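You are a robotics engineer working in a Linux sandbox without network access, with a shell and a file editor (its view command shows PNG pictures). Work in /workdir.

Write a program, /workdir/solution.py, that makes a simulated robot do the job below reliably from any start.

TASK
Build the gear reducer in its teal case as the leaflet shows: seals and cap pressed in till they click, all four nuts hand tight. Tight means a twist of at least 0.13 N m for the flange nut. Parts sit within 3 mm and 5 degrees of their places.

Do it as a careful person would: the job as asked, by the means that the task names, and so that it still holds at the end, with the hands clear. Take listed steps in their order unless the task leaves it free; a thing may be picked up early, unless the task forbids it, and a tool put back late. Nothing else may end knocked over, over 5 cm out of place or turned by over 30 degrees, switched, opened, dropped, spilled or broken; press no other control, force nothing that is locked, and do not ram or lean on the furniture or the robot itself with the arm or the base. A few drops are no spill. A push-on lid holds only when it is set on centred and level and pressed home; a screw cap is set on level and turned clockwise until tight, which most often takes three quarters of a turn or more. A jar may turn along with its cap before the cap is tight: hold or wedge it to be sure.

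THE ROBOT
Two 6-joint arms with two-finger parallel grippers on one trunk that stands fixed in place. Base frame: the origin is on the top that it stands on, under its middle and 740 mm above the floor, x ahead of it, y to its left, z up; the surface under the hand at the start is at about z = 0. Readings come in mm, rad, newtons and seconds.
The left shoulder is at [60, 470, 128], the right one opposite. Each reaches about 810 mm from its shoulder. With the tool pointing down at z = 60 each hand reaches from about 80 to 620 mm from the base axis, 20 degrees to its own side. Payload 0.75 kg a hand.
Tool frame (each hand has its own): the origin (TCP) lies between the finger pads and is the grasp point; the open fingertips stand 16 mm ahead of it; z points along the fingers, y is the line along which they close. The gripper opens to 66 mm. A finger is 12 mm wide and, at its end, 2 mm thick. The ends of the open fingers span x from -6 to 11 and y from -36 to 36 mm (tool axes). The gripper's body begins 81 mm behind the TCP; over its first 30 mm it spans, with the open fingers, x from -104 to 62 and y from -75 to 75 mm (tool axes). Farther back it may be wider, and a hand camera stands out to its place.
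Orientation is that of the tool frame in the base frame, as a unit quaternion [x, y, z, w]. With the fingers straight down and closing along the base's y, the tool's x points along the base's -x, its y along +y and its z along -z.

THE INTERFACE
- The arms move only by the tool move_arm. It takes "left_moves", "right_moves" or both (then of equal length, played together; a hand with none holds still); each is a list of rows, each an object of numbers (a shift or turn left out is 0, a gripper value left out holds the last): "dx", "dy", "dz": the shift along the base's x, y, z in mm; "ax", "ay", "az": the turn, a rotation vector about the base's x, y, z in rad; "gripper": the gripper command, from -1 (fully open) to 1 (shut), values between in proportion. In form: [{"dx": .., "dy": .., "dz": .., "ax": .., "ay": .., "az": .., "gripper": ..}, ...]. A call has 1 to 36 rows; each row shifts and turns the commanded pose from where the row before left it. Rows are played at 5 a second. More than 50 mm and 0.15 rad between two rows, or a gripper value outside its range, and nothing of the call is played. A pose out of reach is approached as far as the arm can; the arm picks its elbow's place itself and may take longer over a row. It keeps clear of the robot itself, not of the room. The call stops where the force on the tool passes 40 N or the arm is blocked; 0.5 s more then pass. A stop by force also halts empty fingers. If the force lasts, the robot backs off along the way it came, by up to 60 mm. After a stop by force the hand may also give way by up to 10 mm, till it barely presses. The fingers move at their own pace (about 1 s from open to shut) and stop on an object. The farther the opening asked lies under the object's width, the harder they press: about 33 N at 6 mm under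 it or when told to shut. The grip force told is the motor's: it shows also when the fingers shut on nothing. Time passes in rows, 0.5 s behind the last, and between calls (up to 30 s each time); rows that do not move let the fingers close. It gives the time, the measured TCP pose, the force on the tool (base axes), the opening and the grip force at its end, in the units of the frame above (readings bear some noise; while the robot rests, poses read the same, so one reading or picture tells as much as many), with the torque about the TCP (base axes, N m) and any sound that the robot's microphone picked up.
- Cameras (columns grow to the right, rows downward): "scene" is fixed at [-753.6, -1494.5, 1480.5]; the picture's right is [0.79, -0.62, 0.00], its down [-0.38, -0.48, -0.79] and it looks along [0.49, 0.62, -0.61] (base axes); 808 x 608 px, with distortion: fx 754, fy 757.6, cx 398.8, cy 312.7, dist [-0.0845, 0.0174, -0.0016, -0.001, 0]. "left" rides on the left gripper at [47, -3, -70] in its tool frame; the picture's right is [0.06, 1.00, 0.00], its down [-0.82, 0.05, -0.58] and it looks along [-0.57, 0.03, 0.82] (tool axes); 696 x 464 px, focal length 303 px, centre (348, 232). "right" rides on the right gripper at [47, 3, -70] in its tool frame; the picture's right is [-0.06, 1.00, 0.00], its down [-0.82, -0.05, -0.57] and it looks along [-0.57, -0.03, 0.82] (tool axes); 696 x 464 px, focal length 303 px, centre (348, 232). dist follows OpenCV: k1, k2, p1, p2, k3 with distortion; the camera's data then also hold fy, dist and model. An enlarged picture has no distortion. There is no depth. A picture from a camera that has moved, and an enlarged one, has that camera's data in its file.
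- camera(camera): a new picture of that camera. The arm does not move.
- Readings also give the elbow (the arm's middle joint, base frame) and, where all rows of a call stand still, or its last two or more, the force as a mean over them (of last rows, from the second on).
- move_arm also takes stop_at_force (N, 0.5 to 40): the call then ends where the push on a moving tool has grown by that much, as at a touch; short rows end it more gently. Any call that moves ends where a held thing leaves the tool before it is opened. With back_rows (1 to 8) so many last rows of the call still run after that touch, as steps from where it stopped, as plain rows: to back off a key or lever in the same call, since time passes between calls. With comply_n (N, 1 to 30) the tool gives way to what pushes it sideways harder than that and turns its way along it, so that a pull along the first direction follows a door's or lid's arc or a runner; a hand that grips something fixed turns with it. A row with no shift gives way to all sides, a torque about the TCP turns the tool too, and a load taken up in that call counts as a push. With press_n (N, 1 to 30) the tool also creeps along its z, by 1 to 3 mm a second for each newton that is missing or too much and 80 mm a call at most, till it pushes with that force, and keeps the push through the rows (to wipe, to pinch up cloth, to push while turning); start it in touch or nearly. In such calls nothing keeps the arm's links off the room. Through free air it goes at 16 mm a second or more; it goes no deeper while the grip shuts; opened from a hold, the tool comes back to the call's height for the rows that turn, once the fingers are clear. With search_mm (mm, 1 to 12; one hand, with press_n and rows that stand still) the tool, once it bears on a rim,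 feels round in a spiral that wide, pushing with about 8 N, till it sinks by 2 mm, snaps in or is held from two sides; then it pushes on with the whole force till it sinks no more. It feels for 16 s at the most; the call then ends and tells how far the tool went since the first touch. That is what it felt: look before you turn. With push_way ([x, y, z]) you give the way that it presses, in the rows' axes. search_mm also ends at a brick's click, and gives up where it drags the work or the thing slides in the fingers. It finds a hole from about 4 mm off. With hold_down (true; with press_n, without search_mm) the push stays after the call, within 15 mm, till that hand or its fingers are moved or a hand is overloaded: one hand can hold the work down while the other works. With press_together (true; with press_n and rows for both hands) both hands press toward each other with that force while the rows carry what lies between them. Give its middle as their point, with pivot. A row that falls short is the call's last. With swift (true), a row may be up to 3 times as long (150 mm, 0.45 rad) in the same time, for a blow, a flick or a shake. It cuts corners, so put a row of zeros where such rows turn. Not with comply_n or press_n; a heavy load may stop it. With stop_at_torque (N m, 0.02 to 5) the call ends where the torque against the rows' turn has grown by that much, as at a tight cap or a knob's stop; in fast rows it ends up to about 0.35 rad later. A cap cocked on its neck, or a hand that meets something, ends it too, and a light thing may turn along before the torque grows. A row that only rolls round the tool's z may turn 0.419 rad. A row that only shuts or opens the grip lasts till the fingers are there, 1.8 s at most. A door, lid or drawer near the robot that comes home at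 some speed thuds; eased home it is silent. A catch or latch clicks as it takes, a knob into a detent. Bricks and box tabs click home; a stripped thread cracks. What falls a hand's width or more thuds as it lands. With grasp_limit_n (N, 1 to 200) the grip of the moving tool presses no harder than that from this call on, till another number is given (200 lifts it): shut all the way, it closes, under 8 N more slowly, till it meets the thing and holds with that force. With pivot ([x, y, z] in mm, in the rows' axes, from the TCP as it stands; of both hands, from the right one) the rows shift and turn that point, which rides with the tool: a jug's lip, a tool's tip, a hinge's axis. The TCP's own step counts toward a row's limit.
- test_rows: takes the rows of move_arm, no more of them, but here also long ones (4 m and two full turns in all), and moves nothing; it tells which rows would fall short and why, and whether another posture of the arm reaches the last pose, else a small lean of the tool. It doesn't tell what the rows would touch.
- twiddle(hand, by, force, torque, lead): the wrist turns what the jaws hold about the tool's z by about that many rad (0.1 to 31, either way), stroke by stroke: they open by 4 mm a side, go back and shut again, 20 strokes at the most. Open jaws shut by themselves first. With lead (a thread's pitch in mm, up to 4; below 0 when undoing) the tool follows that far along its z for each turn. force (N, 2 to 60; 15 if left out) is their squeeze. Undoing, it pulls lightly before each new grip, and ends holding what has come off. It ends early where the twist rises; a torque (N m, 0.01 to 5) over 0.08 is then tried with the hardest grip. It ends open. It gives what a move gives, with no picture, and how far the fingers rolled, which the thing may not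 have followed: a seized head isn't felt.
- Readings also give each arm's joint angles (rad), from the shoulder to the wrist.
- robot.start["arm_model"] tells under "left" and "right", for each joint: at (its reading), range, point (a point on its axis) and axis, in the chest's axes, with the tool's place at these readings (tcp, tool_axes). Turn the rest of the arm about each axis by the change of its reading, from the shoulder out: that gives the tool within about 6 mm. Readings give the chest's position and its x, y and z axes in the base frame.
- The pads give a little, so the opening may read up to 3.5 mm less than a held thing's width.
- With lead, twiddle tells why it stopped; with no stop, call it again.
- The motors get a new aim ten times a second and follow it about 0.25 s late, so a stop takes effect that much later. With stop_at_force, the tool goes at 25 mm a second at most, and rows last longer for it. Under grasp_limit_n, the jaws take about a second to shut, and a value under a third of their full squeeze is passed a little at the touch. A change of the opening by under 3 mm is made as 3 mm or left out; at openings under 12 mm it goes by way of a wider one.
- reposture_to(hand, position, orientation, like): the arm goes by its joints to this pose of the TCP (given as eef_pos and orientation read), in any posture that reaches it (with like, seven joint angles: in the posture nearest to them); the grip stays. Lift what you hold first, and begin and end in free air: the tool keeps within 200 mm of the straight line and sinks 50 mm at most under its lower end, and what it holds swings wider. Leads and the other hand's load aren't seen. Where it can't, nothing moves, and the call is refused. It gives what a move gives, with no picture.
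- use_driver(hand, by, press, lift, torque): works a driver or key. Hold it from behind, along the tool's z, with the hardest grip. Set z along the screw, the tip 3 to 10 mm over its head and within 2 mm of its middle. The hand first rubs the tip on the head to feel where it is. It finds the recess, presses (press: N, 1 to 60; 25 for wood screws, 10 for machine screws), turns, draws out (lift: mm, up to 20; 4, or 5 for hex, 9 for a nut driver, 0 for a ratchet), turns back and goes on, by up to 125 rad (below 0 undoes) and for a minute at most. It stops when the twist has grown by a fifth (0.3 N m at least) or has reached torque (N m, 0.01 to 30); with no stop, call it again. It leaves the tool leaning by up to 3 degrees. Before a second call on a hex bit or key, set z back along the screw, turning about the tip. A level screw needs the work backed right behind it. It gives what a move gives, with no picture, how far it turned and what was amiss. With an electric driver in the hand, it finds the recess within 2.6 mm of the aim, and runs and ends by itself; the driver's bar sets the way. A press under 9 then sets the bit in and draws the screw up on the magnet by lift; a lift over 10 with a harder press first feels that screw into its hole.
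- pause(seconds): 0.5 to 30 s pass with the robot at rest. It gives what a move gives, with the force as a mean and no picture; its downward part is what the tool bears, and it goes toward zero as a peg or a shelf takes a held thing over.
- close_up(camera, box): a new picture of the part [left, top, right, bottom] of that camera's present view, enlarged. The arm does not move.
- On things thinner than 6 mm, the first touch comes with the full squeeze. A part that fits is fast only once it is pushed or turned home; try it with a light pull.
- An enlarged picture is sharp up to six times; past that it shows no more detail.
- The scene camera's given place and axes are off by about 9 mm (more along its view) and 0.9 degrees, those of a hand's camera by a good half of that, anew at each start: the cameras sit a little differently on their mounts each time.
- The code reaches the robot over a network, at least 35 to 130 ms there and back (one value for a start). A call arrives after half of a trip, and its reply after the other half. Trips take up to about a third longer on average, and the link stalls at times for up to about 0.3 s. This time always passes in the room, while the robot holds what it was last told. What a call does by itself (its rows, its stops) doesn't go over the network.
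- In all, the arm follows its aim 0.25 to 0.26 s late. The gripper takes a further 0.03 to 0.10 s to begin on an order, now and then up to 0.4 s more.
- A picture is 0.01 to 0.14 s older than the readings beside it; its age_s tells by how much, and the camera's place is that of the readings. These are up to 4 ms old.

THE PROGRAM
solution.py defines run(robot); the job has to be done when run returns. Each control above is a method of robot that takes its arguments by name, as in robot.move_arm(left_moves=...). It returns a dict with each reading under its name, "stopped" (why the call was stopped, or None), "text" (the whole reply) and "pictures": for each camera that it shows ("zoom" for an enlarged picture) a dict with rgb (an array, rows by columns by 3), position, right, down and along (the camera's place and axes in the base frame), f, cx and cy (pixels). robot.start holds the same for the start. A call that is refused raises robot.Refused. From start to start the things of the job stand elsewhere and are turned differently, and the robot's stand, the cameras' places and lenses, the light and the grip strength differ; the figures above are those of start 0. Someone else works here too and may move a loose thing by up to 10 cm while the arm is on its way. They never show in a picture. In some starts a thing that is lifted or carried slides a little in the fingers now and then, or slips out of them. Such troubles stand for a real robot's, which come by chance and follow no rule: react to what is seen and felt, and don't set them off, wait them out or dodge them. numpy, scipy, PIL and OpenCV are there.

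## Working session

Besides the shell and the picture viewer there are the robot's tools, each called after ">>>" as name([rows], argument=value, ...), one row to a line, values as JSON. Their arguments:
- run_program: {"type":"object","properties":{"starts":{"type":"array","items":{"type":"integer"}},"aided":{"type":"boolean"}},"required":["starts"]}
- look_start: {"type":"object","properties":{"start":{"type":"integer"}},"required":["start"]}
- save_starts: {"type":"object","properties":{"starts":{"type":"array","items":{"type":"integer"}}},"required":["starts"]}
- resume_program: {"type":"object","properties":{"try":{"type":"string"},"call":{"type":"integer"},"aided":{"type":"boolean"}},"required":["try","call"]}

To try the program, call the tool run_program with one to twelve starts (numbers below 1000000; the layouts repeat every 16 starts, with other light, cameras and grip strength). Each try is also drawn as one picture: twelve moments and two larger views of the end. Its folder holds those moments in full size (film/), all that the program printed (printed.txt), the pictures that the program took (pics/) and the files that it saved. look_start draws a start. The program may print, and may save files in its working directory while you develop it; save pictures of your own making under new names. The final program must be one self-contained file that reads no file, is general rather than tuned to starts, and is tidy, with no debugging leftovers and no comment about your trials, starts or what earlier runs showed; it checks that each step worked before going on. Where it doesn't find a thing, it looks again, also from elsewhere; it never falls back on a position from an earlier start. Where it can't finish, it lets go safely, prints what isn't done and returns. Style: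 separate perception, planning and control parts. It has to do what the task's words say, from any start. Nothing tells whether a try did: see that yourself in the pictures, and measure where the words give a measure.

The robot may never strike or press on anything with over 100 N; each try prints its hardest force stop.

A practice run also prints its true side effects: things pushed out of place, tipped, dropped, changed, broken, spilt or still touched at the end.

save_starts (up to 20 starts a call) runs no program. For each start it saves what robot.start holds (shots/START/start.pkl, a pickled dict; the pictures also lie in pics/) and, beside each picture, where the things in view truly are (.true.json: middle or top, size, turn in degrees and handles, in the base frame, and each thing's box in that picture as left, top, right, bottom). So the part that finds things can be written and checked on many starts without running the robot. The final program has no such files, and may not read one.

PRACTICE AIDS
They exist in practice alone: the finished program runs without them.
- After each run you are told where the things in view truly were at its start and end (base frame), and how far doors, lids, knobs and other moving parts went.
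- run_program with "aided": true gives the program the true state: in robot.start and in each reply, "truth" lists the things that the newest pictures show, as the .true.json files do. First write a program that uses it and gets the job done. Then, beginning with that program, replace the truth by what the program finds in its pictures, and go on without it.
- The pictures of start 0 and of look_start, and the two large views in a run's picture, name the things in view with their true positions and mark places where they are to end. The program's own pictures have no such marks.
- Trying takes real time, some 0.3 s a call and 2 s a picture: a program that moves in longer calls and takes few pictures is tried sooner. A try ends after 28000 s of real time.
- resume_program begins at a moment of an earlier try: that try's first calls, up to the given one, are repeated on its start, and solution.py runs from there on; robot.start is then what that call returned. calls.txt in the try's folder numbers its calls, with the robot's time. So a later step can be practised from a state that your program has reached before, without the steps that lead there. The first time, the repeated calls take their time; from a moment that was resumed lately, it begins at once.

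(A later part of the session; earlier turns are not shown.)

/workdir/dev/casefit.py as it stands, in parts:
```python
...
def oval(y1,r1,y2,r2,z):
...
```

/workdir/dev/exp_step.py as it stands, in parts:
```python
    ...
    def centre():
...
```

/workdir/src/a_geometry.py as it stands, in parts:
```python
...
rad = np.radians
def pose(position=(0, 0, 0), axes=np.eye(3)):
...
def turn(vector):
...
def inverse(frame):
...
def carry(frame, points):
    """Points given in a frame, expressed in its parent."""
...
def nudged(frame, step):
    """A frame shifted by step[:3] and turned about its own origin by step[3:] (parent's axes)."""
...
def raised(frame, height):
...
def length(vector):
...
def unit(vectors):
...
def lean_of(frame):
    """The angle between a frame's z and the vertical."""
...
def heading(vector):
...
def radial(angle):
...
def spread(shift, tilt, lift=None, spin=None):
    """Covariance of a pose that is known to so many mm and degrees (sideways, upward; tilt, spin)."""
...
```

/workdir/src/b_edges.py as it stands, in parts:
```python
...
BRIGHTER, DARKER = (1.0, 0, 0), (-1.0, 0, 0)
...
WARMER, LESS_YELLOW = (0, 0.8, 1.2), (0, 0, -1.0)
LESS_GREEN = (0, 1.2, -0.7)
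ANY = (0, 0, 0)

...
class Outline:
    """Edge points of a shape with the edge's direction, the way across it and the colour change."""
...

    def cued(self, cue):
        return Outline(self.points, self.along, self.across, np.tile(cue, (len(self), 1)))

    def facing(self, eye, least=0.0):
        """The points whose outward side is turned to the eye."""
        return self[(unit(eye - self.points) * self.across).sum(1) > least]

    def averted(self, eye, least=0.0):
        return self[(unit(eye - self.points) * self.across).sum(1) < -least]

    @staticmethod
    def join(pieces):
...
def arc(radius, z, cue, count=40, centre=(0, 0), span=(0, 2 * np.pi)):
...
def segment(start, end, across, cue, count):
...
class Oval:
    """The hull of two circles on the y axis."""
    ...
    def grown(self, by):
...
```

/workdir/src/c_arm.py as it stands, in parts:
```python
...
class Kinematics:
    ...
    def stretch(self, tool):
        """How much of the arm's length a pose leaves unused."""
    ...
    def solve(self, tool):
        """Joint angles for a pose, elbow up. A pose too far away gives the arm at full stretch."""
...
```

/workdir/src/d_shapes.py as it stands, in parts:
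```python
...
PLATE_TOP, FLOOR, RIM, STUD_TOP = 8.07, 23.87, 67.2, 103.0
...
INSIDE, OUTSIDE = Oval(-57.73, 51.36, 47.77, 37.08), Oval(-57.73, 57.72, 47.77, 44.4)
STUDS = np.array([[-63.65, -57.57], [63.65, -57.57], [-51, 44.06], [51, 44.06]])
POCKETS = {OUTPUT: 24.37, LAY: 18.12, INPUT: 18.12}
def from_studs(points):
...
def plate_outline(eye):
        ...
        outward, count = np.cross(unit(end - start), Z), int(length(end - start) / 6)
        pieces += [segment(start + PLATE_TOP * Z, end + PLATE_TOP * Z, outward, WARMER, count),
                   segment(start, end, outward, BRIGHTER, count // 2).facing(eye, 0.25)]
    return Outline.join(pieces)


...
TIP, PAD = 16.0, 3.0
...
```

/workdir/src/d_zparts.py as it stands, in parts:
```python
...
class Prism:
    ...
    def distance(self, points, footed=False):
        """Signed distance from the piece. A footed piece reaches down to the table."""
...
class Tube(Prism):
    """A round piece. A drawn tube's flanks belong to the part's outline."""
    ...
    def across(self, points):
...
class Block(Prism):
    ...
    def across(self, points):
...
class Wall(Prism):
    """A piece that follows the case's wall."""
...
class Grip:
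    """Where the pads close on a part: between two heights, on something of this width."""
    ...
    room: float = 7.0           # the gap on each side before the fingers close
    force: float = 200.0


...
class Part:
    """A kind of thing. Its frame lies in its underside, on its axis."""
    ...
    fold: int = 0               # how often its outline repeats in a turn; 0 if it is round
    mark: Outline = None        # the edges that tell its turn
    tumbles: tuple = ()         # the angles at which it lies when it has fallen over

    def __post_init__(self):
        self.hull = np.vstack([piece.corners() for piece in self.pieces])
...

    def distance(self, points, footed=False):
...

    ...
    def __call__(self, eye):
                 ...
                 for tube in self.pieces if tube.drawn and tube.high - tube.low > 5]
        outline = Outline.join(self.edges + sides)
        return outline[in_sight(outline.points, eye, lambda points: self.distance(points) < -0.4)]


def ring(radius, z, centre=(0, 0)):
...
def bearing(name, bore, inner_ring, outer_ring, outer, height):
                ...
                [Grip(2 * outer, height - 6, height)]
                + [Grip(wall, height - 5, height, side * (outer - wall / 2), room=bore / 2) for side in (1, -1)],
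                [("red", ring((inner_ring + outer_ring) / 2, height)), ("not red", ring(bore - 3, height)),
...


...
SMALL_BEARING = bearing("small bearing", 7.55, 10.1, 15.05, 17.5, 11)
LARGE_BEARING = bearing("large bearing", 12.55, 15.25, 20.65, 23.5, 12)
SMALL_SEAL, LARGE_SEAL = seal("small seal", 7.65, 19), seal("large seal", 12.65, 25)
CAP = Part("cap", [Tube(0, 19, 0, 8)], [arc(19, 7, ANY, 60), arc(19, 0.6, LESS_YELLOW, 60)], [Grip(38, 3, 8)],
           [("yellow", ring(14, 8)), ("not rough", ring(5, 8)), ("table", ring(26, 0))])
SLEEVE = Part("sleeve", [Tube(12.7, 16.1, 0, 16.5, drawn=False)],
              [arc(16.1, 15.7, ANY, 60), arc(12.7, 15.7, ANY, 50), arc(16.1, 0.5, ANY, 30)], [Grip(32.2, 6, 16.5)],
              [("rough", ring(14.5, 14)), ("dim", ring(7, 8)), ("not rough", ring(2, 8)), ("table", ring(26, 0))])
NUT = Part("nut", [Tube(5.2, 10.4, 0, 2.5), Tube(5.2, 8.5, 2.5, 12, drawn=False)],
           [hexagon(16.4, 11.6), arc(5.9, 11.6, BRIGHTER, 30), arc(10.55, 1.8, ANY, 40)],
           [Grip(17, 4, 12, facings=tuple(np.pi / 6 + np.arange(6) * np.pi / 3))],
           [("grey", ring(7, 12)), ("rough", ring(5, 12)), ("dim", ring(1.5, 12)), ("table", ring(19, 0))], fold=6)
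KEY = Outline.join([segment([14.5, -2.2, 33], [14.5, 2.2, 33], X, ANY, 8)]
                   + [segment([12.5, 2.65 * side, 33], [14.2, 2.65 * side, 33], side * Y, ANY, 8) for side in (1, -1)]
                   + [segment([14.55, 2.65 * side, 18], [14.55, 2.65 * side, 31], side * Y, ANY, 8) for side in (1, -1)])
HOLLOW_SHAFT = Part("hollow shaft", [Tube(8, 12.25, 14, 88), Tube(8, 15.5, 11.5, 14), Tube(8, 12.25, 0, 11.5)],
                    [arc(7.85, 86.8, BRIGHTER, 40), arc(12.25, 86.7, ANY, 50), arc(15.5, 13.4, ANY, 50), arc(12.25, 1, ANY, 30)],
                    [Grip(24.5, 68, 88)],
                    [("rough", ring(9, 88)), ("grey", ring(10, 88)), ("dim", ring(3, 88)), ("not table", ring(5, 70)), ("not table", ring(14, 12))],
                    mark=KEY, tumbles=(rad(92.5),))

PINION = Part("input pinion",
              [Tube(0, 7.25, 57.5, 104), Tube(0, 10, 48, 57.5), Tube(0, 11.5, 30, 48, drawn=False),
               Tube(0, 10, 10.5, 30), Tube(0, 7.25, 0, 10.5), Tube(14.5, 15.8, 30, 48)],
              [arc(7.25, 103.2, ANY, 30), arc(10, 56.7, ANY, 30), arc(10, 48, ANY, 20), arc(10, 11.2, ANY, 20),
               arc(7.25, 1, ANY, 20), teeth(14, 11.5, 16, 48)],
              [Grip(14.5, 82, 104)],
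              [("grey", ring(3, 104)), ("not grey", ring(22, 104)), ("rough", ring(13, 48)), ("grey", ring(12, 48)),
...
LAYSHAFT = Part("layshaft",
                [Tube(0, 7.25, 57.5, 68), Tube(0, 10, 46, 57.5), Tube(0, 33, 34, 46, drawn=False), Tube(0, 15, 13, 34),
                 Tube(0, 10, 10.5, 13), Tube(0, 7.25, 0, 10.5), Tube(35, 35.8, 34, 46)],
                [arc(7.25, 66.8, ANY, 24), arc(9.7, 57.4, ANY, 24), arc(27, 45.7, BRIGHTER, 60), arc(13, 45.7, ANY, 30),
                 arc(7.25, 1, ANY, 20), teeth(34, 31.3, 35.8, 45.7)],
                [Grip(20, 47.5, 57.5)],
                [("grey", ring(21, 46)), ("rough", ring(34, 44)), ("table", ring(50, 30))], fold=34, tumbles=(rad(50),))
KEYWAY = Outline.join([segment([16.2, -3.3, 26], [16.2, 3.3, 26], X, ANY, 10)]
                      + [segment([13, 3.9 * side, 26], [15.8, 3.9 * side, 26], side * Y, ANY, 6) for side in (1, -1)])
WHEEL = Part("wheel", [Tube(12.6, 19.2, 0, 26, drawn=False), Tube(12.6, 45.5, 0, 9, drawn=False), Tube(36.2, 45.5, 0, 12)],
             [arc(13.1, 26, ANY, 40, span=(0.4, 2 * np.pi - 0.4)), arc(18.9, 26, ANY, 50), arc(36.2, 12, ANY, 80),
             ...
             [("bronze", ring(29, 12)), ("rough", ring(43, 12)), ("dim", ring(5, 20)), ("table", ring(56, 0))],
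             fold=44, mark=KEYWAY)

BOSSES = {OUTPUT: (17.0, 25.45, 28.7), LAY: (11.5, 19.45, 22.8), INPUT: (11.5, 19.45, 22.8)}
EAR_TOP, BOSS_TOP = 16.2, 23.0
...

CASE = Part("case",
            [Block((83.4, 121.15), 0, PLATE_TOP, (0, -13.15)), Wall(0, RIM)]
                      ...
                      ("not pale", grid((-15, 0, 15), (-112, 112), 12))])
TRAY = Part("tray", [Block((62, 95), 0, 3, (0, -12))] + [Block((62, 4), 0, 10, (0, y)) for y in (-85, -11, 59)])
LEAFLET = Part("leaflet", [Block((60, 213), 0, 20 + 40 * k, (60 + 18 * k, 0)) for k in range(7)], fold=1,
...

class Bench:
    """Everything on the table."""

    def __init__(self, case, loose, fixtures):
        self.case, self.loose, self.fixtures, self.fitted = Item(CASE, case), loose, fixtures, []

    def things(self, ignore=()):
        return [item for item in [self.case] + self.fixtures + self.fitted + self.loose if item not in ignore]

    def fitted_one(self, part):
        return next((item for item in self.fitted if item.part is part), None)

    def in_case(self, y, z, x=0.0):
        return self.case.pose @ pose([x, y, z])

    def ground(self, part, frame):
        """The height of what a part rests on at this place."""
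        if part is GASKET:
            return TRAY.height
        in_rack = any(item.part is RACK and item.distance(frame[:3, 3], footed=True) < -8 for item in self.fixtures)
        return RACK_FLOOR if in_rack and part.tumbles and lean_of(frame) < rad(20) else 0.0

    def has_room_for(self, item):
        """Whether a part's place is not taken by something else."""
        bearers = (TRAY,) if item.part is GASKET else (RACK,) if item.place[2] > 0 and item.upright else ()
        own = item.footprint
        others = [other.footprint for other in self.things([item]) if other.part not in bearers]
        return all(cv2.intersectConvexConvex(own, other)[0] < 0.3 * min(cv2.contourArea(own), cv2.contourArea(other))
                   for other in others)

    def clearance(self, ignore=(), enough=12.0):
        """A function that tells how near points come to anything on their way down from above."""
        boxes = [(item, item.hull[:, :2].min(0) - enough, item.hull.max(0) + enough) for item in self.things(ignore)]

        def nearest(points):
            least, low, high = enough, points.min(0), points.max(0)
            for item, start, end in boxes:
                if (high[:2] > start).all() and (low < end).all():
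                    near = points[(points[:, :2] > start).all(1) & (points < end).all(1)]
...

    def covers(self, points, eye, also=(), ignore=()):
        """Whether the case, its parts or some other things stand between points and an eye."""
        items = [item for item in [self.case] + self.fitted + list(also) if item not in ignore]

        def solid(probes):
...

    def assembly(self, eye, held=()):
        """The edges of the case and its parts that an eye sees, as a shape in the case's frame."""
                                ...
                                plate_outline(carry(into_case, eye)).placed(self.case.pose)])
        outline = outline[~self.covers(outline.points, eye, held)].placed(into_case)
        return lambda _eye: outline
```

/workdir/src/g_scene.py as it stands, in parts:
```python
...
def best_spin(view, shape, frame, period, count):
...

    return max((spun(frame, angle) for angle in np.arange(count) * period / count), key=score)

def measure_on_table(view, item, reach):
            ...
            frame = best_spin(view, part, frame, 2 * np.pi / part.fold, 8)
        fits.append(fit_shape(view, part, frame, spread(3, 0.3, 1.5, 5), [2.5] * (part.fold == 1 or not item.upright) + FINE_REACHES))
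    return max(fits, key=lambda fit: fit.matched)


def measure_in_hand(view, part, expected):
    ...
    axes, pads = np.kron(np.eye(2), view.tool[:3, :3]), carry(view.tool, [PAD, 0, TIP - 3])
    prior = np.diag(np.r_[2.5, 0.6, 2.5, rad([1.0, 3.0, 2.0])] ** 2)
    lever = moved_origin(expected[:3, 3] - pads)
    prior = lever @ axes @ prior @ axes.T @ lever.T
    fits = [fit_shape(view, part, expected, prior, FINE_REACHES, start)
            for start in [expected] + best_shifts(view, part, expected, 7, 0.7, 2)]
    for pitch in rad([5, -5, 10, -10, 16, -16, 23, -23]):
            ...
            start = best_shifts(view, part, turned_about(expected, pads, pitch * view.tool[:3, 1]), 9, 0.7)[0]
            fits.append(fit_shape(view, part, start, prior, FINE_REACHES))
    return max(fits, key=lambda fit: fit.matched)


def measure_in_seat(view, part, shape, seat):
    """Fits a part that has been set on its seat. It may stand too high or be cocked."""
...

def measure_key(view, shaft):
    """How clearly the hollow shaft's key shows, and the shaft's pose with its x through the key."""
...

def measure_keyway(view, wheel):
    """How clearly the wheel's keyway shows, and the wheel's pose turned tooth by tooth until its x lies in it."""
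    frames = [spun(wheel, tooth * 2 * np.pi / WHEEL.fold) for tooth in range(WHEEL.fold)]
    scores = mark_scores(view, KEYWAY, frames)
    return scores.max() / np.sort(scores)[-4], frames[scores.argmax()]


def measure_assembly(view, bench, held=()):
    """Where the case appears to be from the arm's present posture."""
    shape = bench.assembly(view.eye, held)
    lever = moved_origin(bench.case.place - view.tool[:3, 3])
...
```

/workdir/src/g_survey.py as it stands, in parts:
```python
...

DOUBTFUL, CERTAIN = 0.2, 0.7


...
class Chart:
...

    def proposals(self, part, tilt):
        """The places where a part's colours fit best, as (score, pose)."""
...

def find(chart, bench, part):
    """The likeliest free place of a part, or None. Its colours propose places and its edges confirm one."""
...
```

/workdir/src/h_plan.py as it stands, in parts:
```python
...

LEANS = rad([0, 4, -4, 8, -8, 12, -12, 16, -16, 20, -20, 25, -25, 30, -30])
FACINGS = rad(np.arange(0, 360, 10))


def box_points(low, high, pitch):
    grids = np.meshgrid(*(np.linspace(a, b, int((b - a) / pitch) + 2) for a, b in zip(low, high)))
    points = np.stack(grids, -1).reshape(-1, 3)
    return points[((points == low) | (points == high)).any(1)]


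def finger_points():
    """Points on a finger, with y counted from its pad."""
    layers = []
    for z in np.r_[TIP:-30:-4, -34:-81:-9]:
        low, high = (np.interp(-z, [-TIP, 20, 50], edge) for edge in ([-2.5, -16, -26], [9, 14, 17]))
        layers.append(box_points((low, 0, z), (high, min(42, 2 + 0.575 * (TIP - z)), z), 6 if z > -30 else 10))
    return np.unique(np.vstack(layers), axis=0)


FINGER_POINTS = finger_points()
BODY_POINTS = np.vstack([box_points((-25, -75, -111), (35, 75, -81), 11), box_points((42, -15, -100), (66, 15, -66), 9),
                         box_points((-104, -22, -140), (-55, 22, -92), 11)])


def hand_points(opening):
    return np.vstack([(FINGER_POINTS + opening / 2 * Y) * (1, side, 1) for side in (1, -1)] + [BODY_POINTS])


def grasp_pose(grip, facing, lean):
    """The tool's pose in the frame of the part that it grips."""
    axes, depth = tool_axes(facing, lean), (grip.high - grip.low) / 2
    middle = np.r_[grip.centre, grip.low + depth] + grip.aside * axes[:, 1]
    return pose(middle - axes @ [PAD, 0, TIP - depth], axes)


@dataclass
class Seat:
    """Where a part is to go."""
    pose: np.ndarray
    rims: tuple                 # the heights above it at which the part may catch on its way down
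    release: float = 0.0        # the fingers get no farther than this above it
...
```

```bash
cd /workdir; cp -r src /tmp/src_ctx7 && python - <<'E'
import re
def sub(path, old, new, count=1):
    s=open(path).read(); assert old in s,(path,old); open(path,'w').write(s.replace(old,new,count))
# edges
sub('src/b_edges.py','''    def facing(self, eye, least=0.0):
        """The points whose outward side is turned to the eye."""
        return self[(unit(eye - self.points) * self.across).sum(1) > least]

    def averted(self, eye, least=0.0):
        return self[(unit(eye - self.points) * self.across).sum(1) < -least]
''','''    def as_hole(self):
        return Outline(self.points, self.along, -self.across, self.cue)

    def faces(self, eye, least=0.0):
        """Which points have their outward side turned to the eye."""
        return (unit(eye - self.points) * self.across).sum(1) > least

    def shaded(self, eye):
        """The edges of a top face: those that face the eye border on a dark side."""
        return Outline(self.points, self.along, self.across, np.where(self.faces(eye)[:, None], DARKER, self.cue))
''')
sub('src/b_edges.py','''    def cued(self, cue):
        return Outline(self.points, self.along, self.across, np.tile(cue, (len(self), 1)))

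''','')
sub('src/b_edges.py','LESS_GREEN = (0, 1.2, -0.7)\n','')
sub('src/d_shapes.py','''        pieces += [segment(start + PLATE_TOP * Z, end + PLATE_TOP * Z, outward, WARMER, count),
                   segment(start, end, outward, BRIGHTER, count // 2).facing(eye, 0.25)]''','''        foot = segment(start, end, outward, BRIGHTER, count // 2)
        pieces += [segment(start + PLATE_TOP * Z, end + PLATE_TOP * Z, outward, WARMER, count), foot[foot.faces(eye, 0.25)]]''')
sub('src/d_shapes.py','[[-63.65, -57.57], [63.65, -57.57], [-51, 44.06], [51, 44.06]]','[[-63.65, -57.6], [63.65, -57.6], [-50.85, 43.95], [50.85, 43.95]]')
P='src/d_zparts.py'
sub(P,'    force: float = 200.0\n','    toll: float = 0.0           # how much less it is liked than the usual grip\n')
sub(P,'''    tumbles: tuple = ()         # the angles at which it lies when it has fallen over
''','''    tumbles: tuple = ()         # the angles at which it lies when it has fallen over
    matt: bool = False          # whether its sides look darker than its top
''')
sub(P,'    mark: Outline = None        # the edges that tell its turn\n','')
sub(P,'mark=KEY, ',''); sub(P,', mark=KEYWAY','')
sub(P,'''        outline = Outline.join(self.edges + sides)
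''','''        edges = Outline.join(self.edges)
        outline = Outline.join([edges.shaded(eye) if self.matt else edges] + sides)
''')
sub(P,'room=bore / 2) for','room=bore / 2, toll=6) for')
sub(P,'[Grip(24.5, 68, 88)]','[Grip(24.5, 68, 88), Grip(24.5, 60, 70, toll=8)]')
sub(P,'[Grip(14.5, 82, 104)]','[Grip(14.5, 82, 104), Grip(14.5, 66, 76, toll=8)]')
sub(P,'[Grip(20, 47.5, 57.5)]','[Grip(20, 47.5, 57.5), Grip(14.5, 59.5, 68, toll=8)]')
s=open(P).read()
a=s.index('BOSSES = {'); b=s.index('CASE = Part(')
s=s[:a]+'''def between_ears(oval, z):
    outline = oval.outline(z, ANY)
    return outline[from_studs(outline.points) > 17]


# For each boss of the cover: its place and the radii of its opening, its mouth and its outside.
BOSSES = [(-57.75, 17.0, 25.55, 28.45), (0.0, 11.5, 19.15, 22.85), (47.7, 11.5, 19.15, 22.85)]
EAR_TOP, BOSS_TOP = 16.0, 23.0
COVER_SIDE = between_ears(Oval(-57.6, 58.05, 47.55, 44.2), 6.3)
COVER = Part("cover",
             [Tube(mouth, outer, 6, BOSS_TOP, (0, y), drawn=False) for y, _, mouth, outer in BOSSES]
             + [Tube(5.5, 10.9, 0, EAR_TOP, tuple(stud), drawn=False) for stud in STUDS]
             + [Tube(opening, radius, 0, 6, (0, y), drawn=False) for (y, opening, _, _), radius in zip(BOSSES, (57.5, 50, 44))],
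             [arc(mouth, BOSS_TOP, DARKER, 36, (0, y)).as_hole() for y, _, mouth, _ in BOSSES]
             + [arc(outer, BOSS_TOP, DARKER, 36, (0, y)) for y, _, _, outer in BOSSES]
             + [arc(5.43, EAR_TOP, ANY, 20, stud).as_hole() for stud in STUDS]
             + [arc(10.85, EAR_TOP, ANY, 24, stud) for stud in STUDS] + [COVER_SIDE],
             [Grip(45.6, 9, 23, facings=(np.pi / 2, -np.pi / 2), room=6)],
             [("teal", OUTSIDE.grown(-6).outline(4, ANY, 4).points), ("not teal", COVER_SIDE.points[::6] * (1.15, 1.07, 0)),
              ("teal", np.vstack([ring(8, 14, stud)[::2] for stud in STUDS]))], fold=1, matt=True)

GASKET = Part("gasket",
              [Tube(5.6, 11.3, 0, 2, tuple(stud)) for stud in STUDS] + [Wall(0, 2)],
              [between_ears(Oval(-57.1, 58.25, 47.73, 44.4), 2), Oval(-57.66, 50.72, 48.4, 36.6).outline(2, ANY).as_hole()]
              + [arc(5.42, 2, ANY, 24, stud).as_hole() for stud in STUDS]
              + [arc(11.48, 2, ANY, 16, stud, np.pi * (stud[0] < 0) + np.array([-1.3, 1.3])) for stud in STUDS],
              [Grip(7.5, low, 2, centre=(side * 46.9, 4.0), toll=toll,
                    facings=(side * OUTSIDE.taper + np.pi / 2, side * OUTSIDE.taper - np.pi / 2))
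               for low, toll in ((-3, 0), (0.1, 20)) for side in (1, -1)],
              [("green", OUTSIDE.grown(-3.3).outline(2, ANY, 6).points + 5 * Z), ("not green", ring(25, 7)),
               ("green", np.vstack([ring(8, 7, stud)[::2] for stud in STUDS]))], fold=1, matt=True)

'''+s[b:]
s=s.replace('TRAY = Part("tray", [Block((62, 95), 0, 3, (0, -12))] + [Block((62, 4), 0, 10, (0, y)) for y in (-85, -11, 59)])','TRAY = Part("tray", [Block((80, 78), 0, 3, (0, -13))] + [Block((80, 4), 0, 10, (0, y)) for y in (-85, -11, 59)])')
a=s.index('class Bench:'); b=s.index('    def clearance(self')
s=s[:a]+'''class Bench:
    """Everything on the table."""

    def __init__(self, case, fixtures):
        self.case, self.fixtures, self.loose, self.fitted = Item(CASE, case), fixtures, [], []
        self.bare_spots = []        # (place, radius) of patches of bare table

    def things(self, ignore=()):
        return [item for item in [self.case] + self.fixtures + self.fitted + self.loose if item not in ignore]

    def fitted_one(self, part):
        return next((item for item in self.fitted if item.part is part), None)

    def on_case(self, item):
        return item.place[2] > PLATE_TOP + 4 and self.case.part.pieces[0].across(carry(inverse(self.case.pose), item.place)) < 0

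    def grounds(self, part, frame):
        """The heights of what a part may rest on at this place."""
        if part is GASKET:
            return TRAY.height, 0.0
        in_rack = any(item.part is RACK and item.distance(frame[:3, 3], footed=True) < -8 for item in self.fixtures)
        return (RACK_FLOOR if in_rack and part.tumbles and lean_of(frame) < rad(20) else 0.0,)

    def has_room_for(self, item):
        """Whether a part's place is not taken by something else."""
        bearers = (TRAY,) if item.part is GASKET else (RACK,) if item.place[2] > 0 and item.upright else ()
        own = item.footprint
        others = [other.footprint for other in self.things([item]) if other.part not in bearers]
        return all(cv2.intersectConvexConvex(own, other)[0] < 0.3 * min(cv2.contourArea(own), cv2.contourArea(other))
                   for other in others)

    def free_spots(self, item):
        """Places on the table with room around them for a part."""
        radius = item.part.radius + 22
        clearance = self.clearance([item], radius)
        return [place for place, bare in self.bare_spots if bare > item.part.radius and clearance(place[None]) >= radius]

'''+s[b:]
s=s.replace('''    def covers(self, points, eye, also=(), ignore=()):
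        """Whether the case, its parts or some other things stand between points and an eye."""
        items = [item for item in [self.case] + self.fitted + list(also) if item not in ignore]
''','''    def covers(self, points, eye, ignore=()):
        """Whether the case or its parts stand between points and an eye."""
        items = [item for item in [self.case] + self.fitted if item not in ignore]
''')
s=s.replace('def assembly(self, eye, held=()):','def assembly(self, eye):').replace('self.covers(outline.points, eye, held)','self.covers(outline.points, eye)')
open(P,'w').write(s)
G='src/g_scene.py'
sub(G,'''def measure_assembly(view, bench, held=()):''','''def measure_assembly(view, bench):''')
sub(G,'bench.assembly(view.eye, held)','bench.assembly(view.eye)')
sub(G,'for angle in np.arange(count) * period / count)','for angle in (np.arange(count) / count - 0.5) * period)')
s=open(G).read()
a=s.index('def measure_in_seat'); b=s.index('def measure_key(')
s=s[:a]+'''def measure_on_case(view, part, shape, seat, highest):
    """Fits a part that has been set on its seat. It may stand too high, be cocked or lie off centre."""
    def starts():
        yield from (raised(seat, height) for height in np.arange(0, highest + 4, 3.5))
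        yield from (nudged(seat, np.r_[0.22 * part.radius * Z, 0.22 * way]) for way in radial(np.arange(6) * np.pi / 3))
        yield from best_shifts(view, shape, raised(seat, highest), 12, 1, 3)

    fits = []
    for start in starts():
        if part.fold > 1:
            start = best_spin(view, shape, start, 2 * np.pi / part.fold, 8)
        fits.append(fit_shape(view, shape, start, spread(0.7, 6, 4, 4), FINE_REACHES))
        if fits[-1].share > 0.7:
            break
    return max(fits, key=lambda fit: fit.share * np.sqrt(fit.matched))


'''+s[b:]
s=s.replace('''        fits.append(fit_shape(view, part, frame, spread(3, 0.3, 1.5, 5), [2.5] * (part.fold == 1 or not item.upright) + FINE_REACHES))
    return max(fits, key=lambda fit: fit.matched)
''','''        reaches = [2.5] + FINE_REACHES if part.fold == 1 or not item.upright else FINE_REACHES
        fits.append(fit_shape(view, part, frame, spread(3, 0.3, 1.5, 5), reaches))
    best = max(fits, key=lambda fit: fit.matched)
    if part is WHEEL:
        best.pose = turned_to_keyway(view, best.pose)
    return best
''')
s=s.replace('''def measure_keyway(view, wheel):
    """How clearly the wheel's keyway shows, and the wheel's pose turned tooth by tooth until its x lies in it."""''','''def turned_to_keyway(view, wheel):
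    """The wheel's pose turned tooth by tooth until its x lies in the keyway, if that shows clearly."""''')
s=s.replace("    return scores.max() / np.sort(scores)[-4], frames[scores.argmax()]","    return frames[scores.argmax()] if scores.max() > 1.3 * np.sort(scores)[-4] else wheel")
s=s.replace('''    prior = np.diag(np.r_[2.5, 0.6, 2.5, rad([1.0, 3.0, 2.0])] ** 2)''','''    prior = np.diag(np.r_[2.5, 0.6, 2.5, rad([3.0 if part is GASKET else 1.0, 3.0, 2.0])] ** 2)''')
s=s.replace('''    fits = [fit_shape(view, part, expected, prior, FINE_REACHES, start)
            for start in''','''    reaches = [3, 2] + FINE_REACHES if part.fold == 1 else FINE_REACHES
    fits = [fit_shape(view, part, expected, prior, reaches, start)
            for start in''')
s=s.replace("            fits.append(fit_shape(view, part, start, prior, FINE_REACHES))\n    return max(fits, key=lambda fit: fit.matched)\n\n\ndef measure_on_case","            fits.append(fit_shape(view, part, start, prior, reaches))\n    return max(fits, key=lambda fit: fit.matched)\n\n\ndef measure_on_case")
open(G,'w').write(s)
V='src/g_survey.py'
s=open(V).read()
s=s.replace('DOUBTFUL, CERTAIN = 0.2, 0.7\n','''DOUBTFUL, CERTAIN = 0.3, 0.7
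# The plainest things are looked for first: the places that they take are closed to the others.
SEARCH_ORDER = [COVER, GASKET, WHEEL, CAP, LARGE_BEARING, SMALL_BEARING, LARGE_SEAL, SMALL_SEAL,
                LAYSHAFT, HOLLOW_SHAFT, PINION, SLEEVE, NUT]
''')
s=s.replace('''    def proposals(self, part, tilt):''','''    def bare_spots(self):
        """A grid of places, each with the radius of the bare table round it."""
        bare = cv2.medianBlur(self.layer("table", 0), 7) > 140
        radius = cv2.distanceTransform(bare.astype(np.uint8), cv2.DIST_L2, 3) * self.CELL
        return [(self.place((column, row)), float(radius[row, column]))
                for row in range(0, self.SHAPE[0], 15) for column in range(0, self.SHAPE[1], 15)]

    def proposals(self, part, tilt):''')
a=s.index('def find(chart')
s=s[:a]+'''def find(chart, bench, part, within_reach_of):
    """The likeliest free place of a part, or None. Its colours propose places and its edges confirm one."""
    def candidates(tilt):
        for score, frame in chart.proposals(part, tilt):
            for ground in bench.grounds(part, frame):
                item = Item(part, raised(frame, ground))
                if min(length((item.place - shoulder)[:2]) for shoulder in within_reach_of) < 660 and bench.has_room_for(item):
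                    yield score, item

    best, best_belief = None, DOUBTFUL
    for tilt in (0, *part.tumbles):
        for score, item in islice(candidates(tilt), 14):
            if best_belief > min(CERTAIN, score):
                break
            share, item.pose = confirm(chart.views, bench, item)
            item.why = (score, share)
            if score * share > best_belief:
                best, best_belief = item, score * share
    return best


def take_stock(views, bench, wanted, shoulders):
    """Finds the wanted parts on the table anew, and the first time also the things that they must not be confused with."""
    chart = Chart(views)
    bench.loose = [item for item in bench.loose if bench.on_case(item)]
    bench.bare_spots = chart.bare_spots()
    for part in (RACK, LEAFLET):
        if not any(item.part is part for item in bench.fixtures):
            bench.fixtures += [Item(part, frame) for _, frame in chart.proposals(part, 0)[:1]]
    for part in SEARCH_ORDER:
        for _ in range(wanted.count(part) - sum(item.part is part for item in bench.loose)):
            item = find(chart, bench, part, shoulders)
            if item is None:
                break
            bench.loose.append(item)
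            if part is GASKET and item.place[2] > TRAY.height / 2:
                bench.fixtures = [other for other in bench.fixtures if other.part is not TRAY]
                bench.fixtures.append(Item(TRAY, raised(item.pose, -item.place[2])))
'''
open(V,'w').write(s)

H='src/h_plan.py'
s=open(H).read()
a=s.index('LEANS = rad(')
s=s[:a]+'''LEANS = rad([0, 4, -4, 8, -8, 12, -12, 16, -16, 20, -20, 25, -25, 30, -30])
STEEP_LEANS = rad([35, -35, 40, -40, 45, -45, 50, -50, 55, -55, 60, -60, 65, -65])
FACINGS = rad(np.arange(0, 360, 10))
AMPLE = 8 * np.log(12)          # the merit of a pose with room all round


def box_points(low, high, pitch):
    grids = np.meshgrid(*(np.linspace(a, b, int((b - a) / pitch) + 2) for a, b in zip(low, high)))
    points = np.stack(grids, -1).reshape(-1, 3)
    return points[((points == low) | (points == high)).any(1)]


def finger_points():
    """Points on a finger, with y counted from its pad."""
    layers = []
    for z in np.r_[TIP:-30:-4, -34:-81:-9]:
        low, high = (np.interp(-z, [-TIP, 20, 50], edge) for edge in ([-2.5, -16, -26], [9, 14, 17]))
        layers.append(box_points((low, 0, z), (high, min(42, 2 + 0.575 * (TIP - z)), z), 6 if z > -30 else 10))
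    return np.unique(np.vstack(layers), axis=0)


FINGER_POINTS = finger_points()
BODY_POINTS = np.vstack([box_points((-25, -75, -111), (35, 75, -81), 11), box_points((42, -15, -100), (66, 15, -66), 9),
                         box_points((-104, -22, -140), (-55, 22, -92), 11), box_points((-40, -40, -230), (40, 40, -130), 30)])


def hand_points(opening):
    return np.vstack([(FINGER_POINTS + opening / 2 * Y) * (1, side, 1) for side in (1, -1)] + [BODY_POINTS])


def grasp_pose(grip, facing, lean):
    """The tool's pose in the frame of the part that it grips."""
    axes, depth = tool_axes(facing, lean), (grip.high - grip.low) / 2
    middle = np.r_[grip.centre, grip.low + depth] + grip.aside * axes[:, 1]
    return pose(middle - axes @ [PAD, 0, TIP - depth], axes)


@dataclass
class Seat:
    """Where a part is to go."""
    pose: np.ndarray
    rims: tuple = ()            # the heights above it at which the part may catch on its way down
    release: float = 0.0        # the fingers get no farther than this above it
    keyed: bool = False         # whether the part's turn about its axis matters
    hosts: tuple = ()           # things that the fingertips may touch
    twists: tuple = (0.0,)      # turns to try where it catches
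    by_eye: bool = False        # whether the part is centred by eye and let fall, not felt in

    @property
    def entry(self):
        return max(self.rims + (self.release,))


@dataclass
class Hold:
    """How a hand takes a part to a seat: the tool's facing in the part's frame at the pick and at the seat."""
    item: Item
    seat: Seat
    side: str
    grip: Grip
    lean: float
    taken: float
    set_down: float
    merit: float

    @property
    def grasp(self):
        return grasp_pose(self.grip, self.taken, self.lean)


def lean_toll(lean):
    return 10 * abs(lean) + 6 * lean ** 2


def rate_tool(arm, tool, rise, points, clearance):
    """The merit of working at a tool pose that is reached from so far above."""
    if not (reachable(arm, tool, 18) and reachable(arm, raised(tool, rise), 12)):
        return -np.inf
    points = carry(tool, points)
    room = clearance(points)
    if room < 1.0 or points[:, 2].min() < -1.0:
        return -np.inf
    return (8 * np.log(room) - 0.12 * max(0.0, 50 - arm.stretch(tool)) - 0.8 * arm.solve(tool)[5] ** 2
            - lean_toll(np.pi - lean_of(tool)))


def ways_to_take(item, grip):
    """The leans and the facings, in the part's frame, at which a grip can be used."""
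    if item.upright:
        return LEANS, np.array(grip.facings) if grip.facings else FACINGS
    return np.r_[LEANS, STEEP_LEANS], heading(item.pose[2, :3]) + np.array([0, np.pi])


def plan_hold(bench, arms, item, seat):
    """The best way for one hand to take a part to a seat, or None."""
    at_pick, at_seat = bench.clearance([item]), bench.clearance([item, *seat.hosts])
    best = None
    for grip in item.part.grips:
        opened, loosened = hand_points(grip.width + 2 * grip.room), hand_points(grip.width + 3)
        leans, takes = ways_to_take(item, grip)
        sets = takes if seat.keyed else FACINGS
        for lean in leans:
            if best and best.merit > 2 * AMPLE - grip.toll - (1 + item.upright) * lean_toll(lean):
                break
            if not item.upright and item.part.distance(carry(grasp_pose(grip, 0, lean), loosened)).min() < 0.5:
                continue
            for side, arm in arms.items():
                picked = np.array([rate_tool(arm, item.pose @ grasp_pose(grip, facing, lean), 25, opened, at_pick)
                                   for facing in takes])
                if not np.isfinite(picked).any():
                    continue
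                placed = np.array([rate_tool(arm, raised(seat.pose, seat.release) @ grasp_pose(grip, facing, lean),
                                             seat.entry - seat.release + 10, loosened, at_seat) for facing in sets])
                take, put = ((picked + placed).argmax(),) * 2 if seat.keyed else (picked.argmax(), placed.argmax())
                merit = picked[take] + placed[put] - grip.toll
                if np.isfinite(merit) and (best is None or merit > best.merit):
                    best = Hold(item, seat, side, grip, lean, takes[take], sets[put], merit)
    return best


def best_of(holds):
    return max(filter(None, holds), key=lambda hold: hold.merit, default=None)


def plan_relay(bench, arms, item, seat):
    """The best way to stand a part on a spot of the table from which it can be taken to a seat, or None."""
    between = np.array([250.0, 0.3 * item.place[1], 0])
    spots, holds = [], []
    for place in sorted(bench.free_spots(item), key=lambda place: length(place - between)):
        if all(length(place - spot) > 55 for spot in spots):
            spots.append(place)
    for place in spots[:20]:
        for spin in rad([0, 90, 180, 270] if seat.keyed else [0]):
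            rest = pose(place, turn(spin * Z))
            hold = plan_hold(bench, arms, item, Seat(rest, release=-1.0, keyed=seat.keyed))
            onward = hold and plan_hold(bench, arms, Item(item.part, rest), seat)
            if onward:
                hold.merit += onward.merit
                holds.append(hold)
        if len(holds) >= 4:
            break
    return best_of(holds)


def plan_move(bench, arms, items, seat):
    """The next move that brings one of some like parts to a seat or nearer to it, or None."""
    return (best_of(plan_hold(bench, arms, item, seat) for item in items)
            or best_of(plan_relay(bench, arms, item, seat) for item in items))


def plan_press(bench, arms, item, spans, avoid=None):
    """A hand, its pose and its opening for pressing on a part's top with both fingertips, or None.

    The fingers keep away from the closing line of the pose 'avoid' where they can.
    """
    clearance, best, best_merit = bench.clearance([item]), None, -np.inf
    for span in spans:
        points, grip = hand_points(span), Grip(span, item.part.height, item.part.height)
        for lean in LEANS:
            if best_merit > AMPLE - 4 * lean_toll(lean):
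                break
            for side, arm in arms.items():
                for facing in FACINGS:
                    tool = item.pose @ raised(grasp_pose(grip, facing, lean), 5 * abs(np.sin(lean)))
                    merit = rate_tool(arm, tool, 20, points, clearance) - 3 * lean_toll(lean)
                    merit -= 0 if avoid is None else 6 * abs(avoid[:3, 1] @ tool[:3, 1])
                    if merit > best_merit:
                        best, best_merit = (side, tool, span), merit
    return best


def plan_strokes(arms, foot):
    """The hand, its lean and the half angle of its strokes for turning a nut that stands at this point, or None."""
    for lean, half in rad([(0, 120), (0, 90)] + [(lean, 60) for lean in range(0, 32, 2)]):
        for side, arm in sorted(arms.items(), key=lambda entry: length(foot - entry[1].shoulder)):
            facings = heading(foot - arm.shoulder) + np.array([-half, 0, half + 0.2])
            if all(reachable(arm, pose(foot) @ grasp_pose(NUT.grips[0], facing, lean), 10) for facing in facings):
                return side, lean, half
    return None
'''
open(H,'w').write(s)
E
grep -n "averted\|\.facing(\|cued\|LESS_GREEN\|MORE_GREEN\|PLAIN_SIDE\|in_case(" src/*.py
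```

```text
(no output)
```

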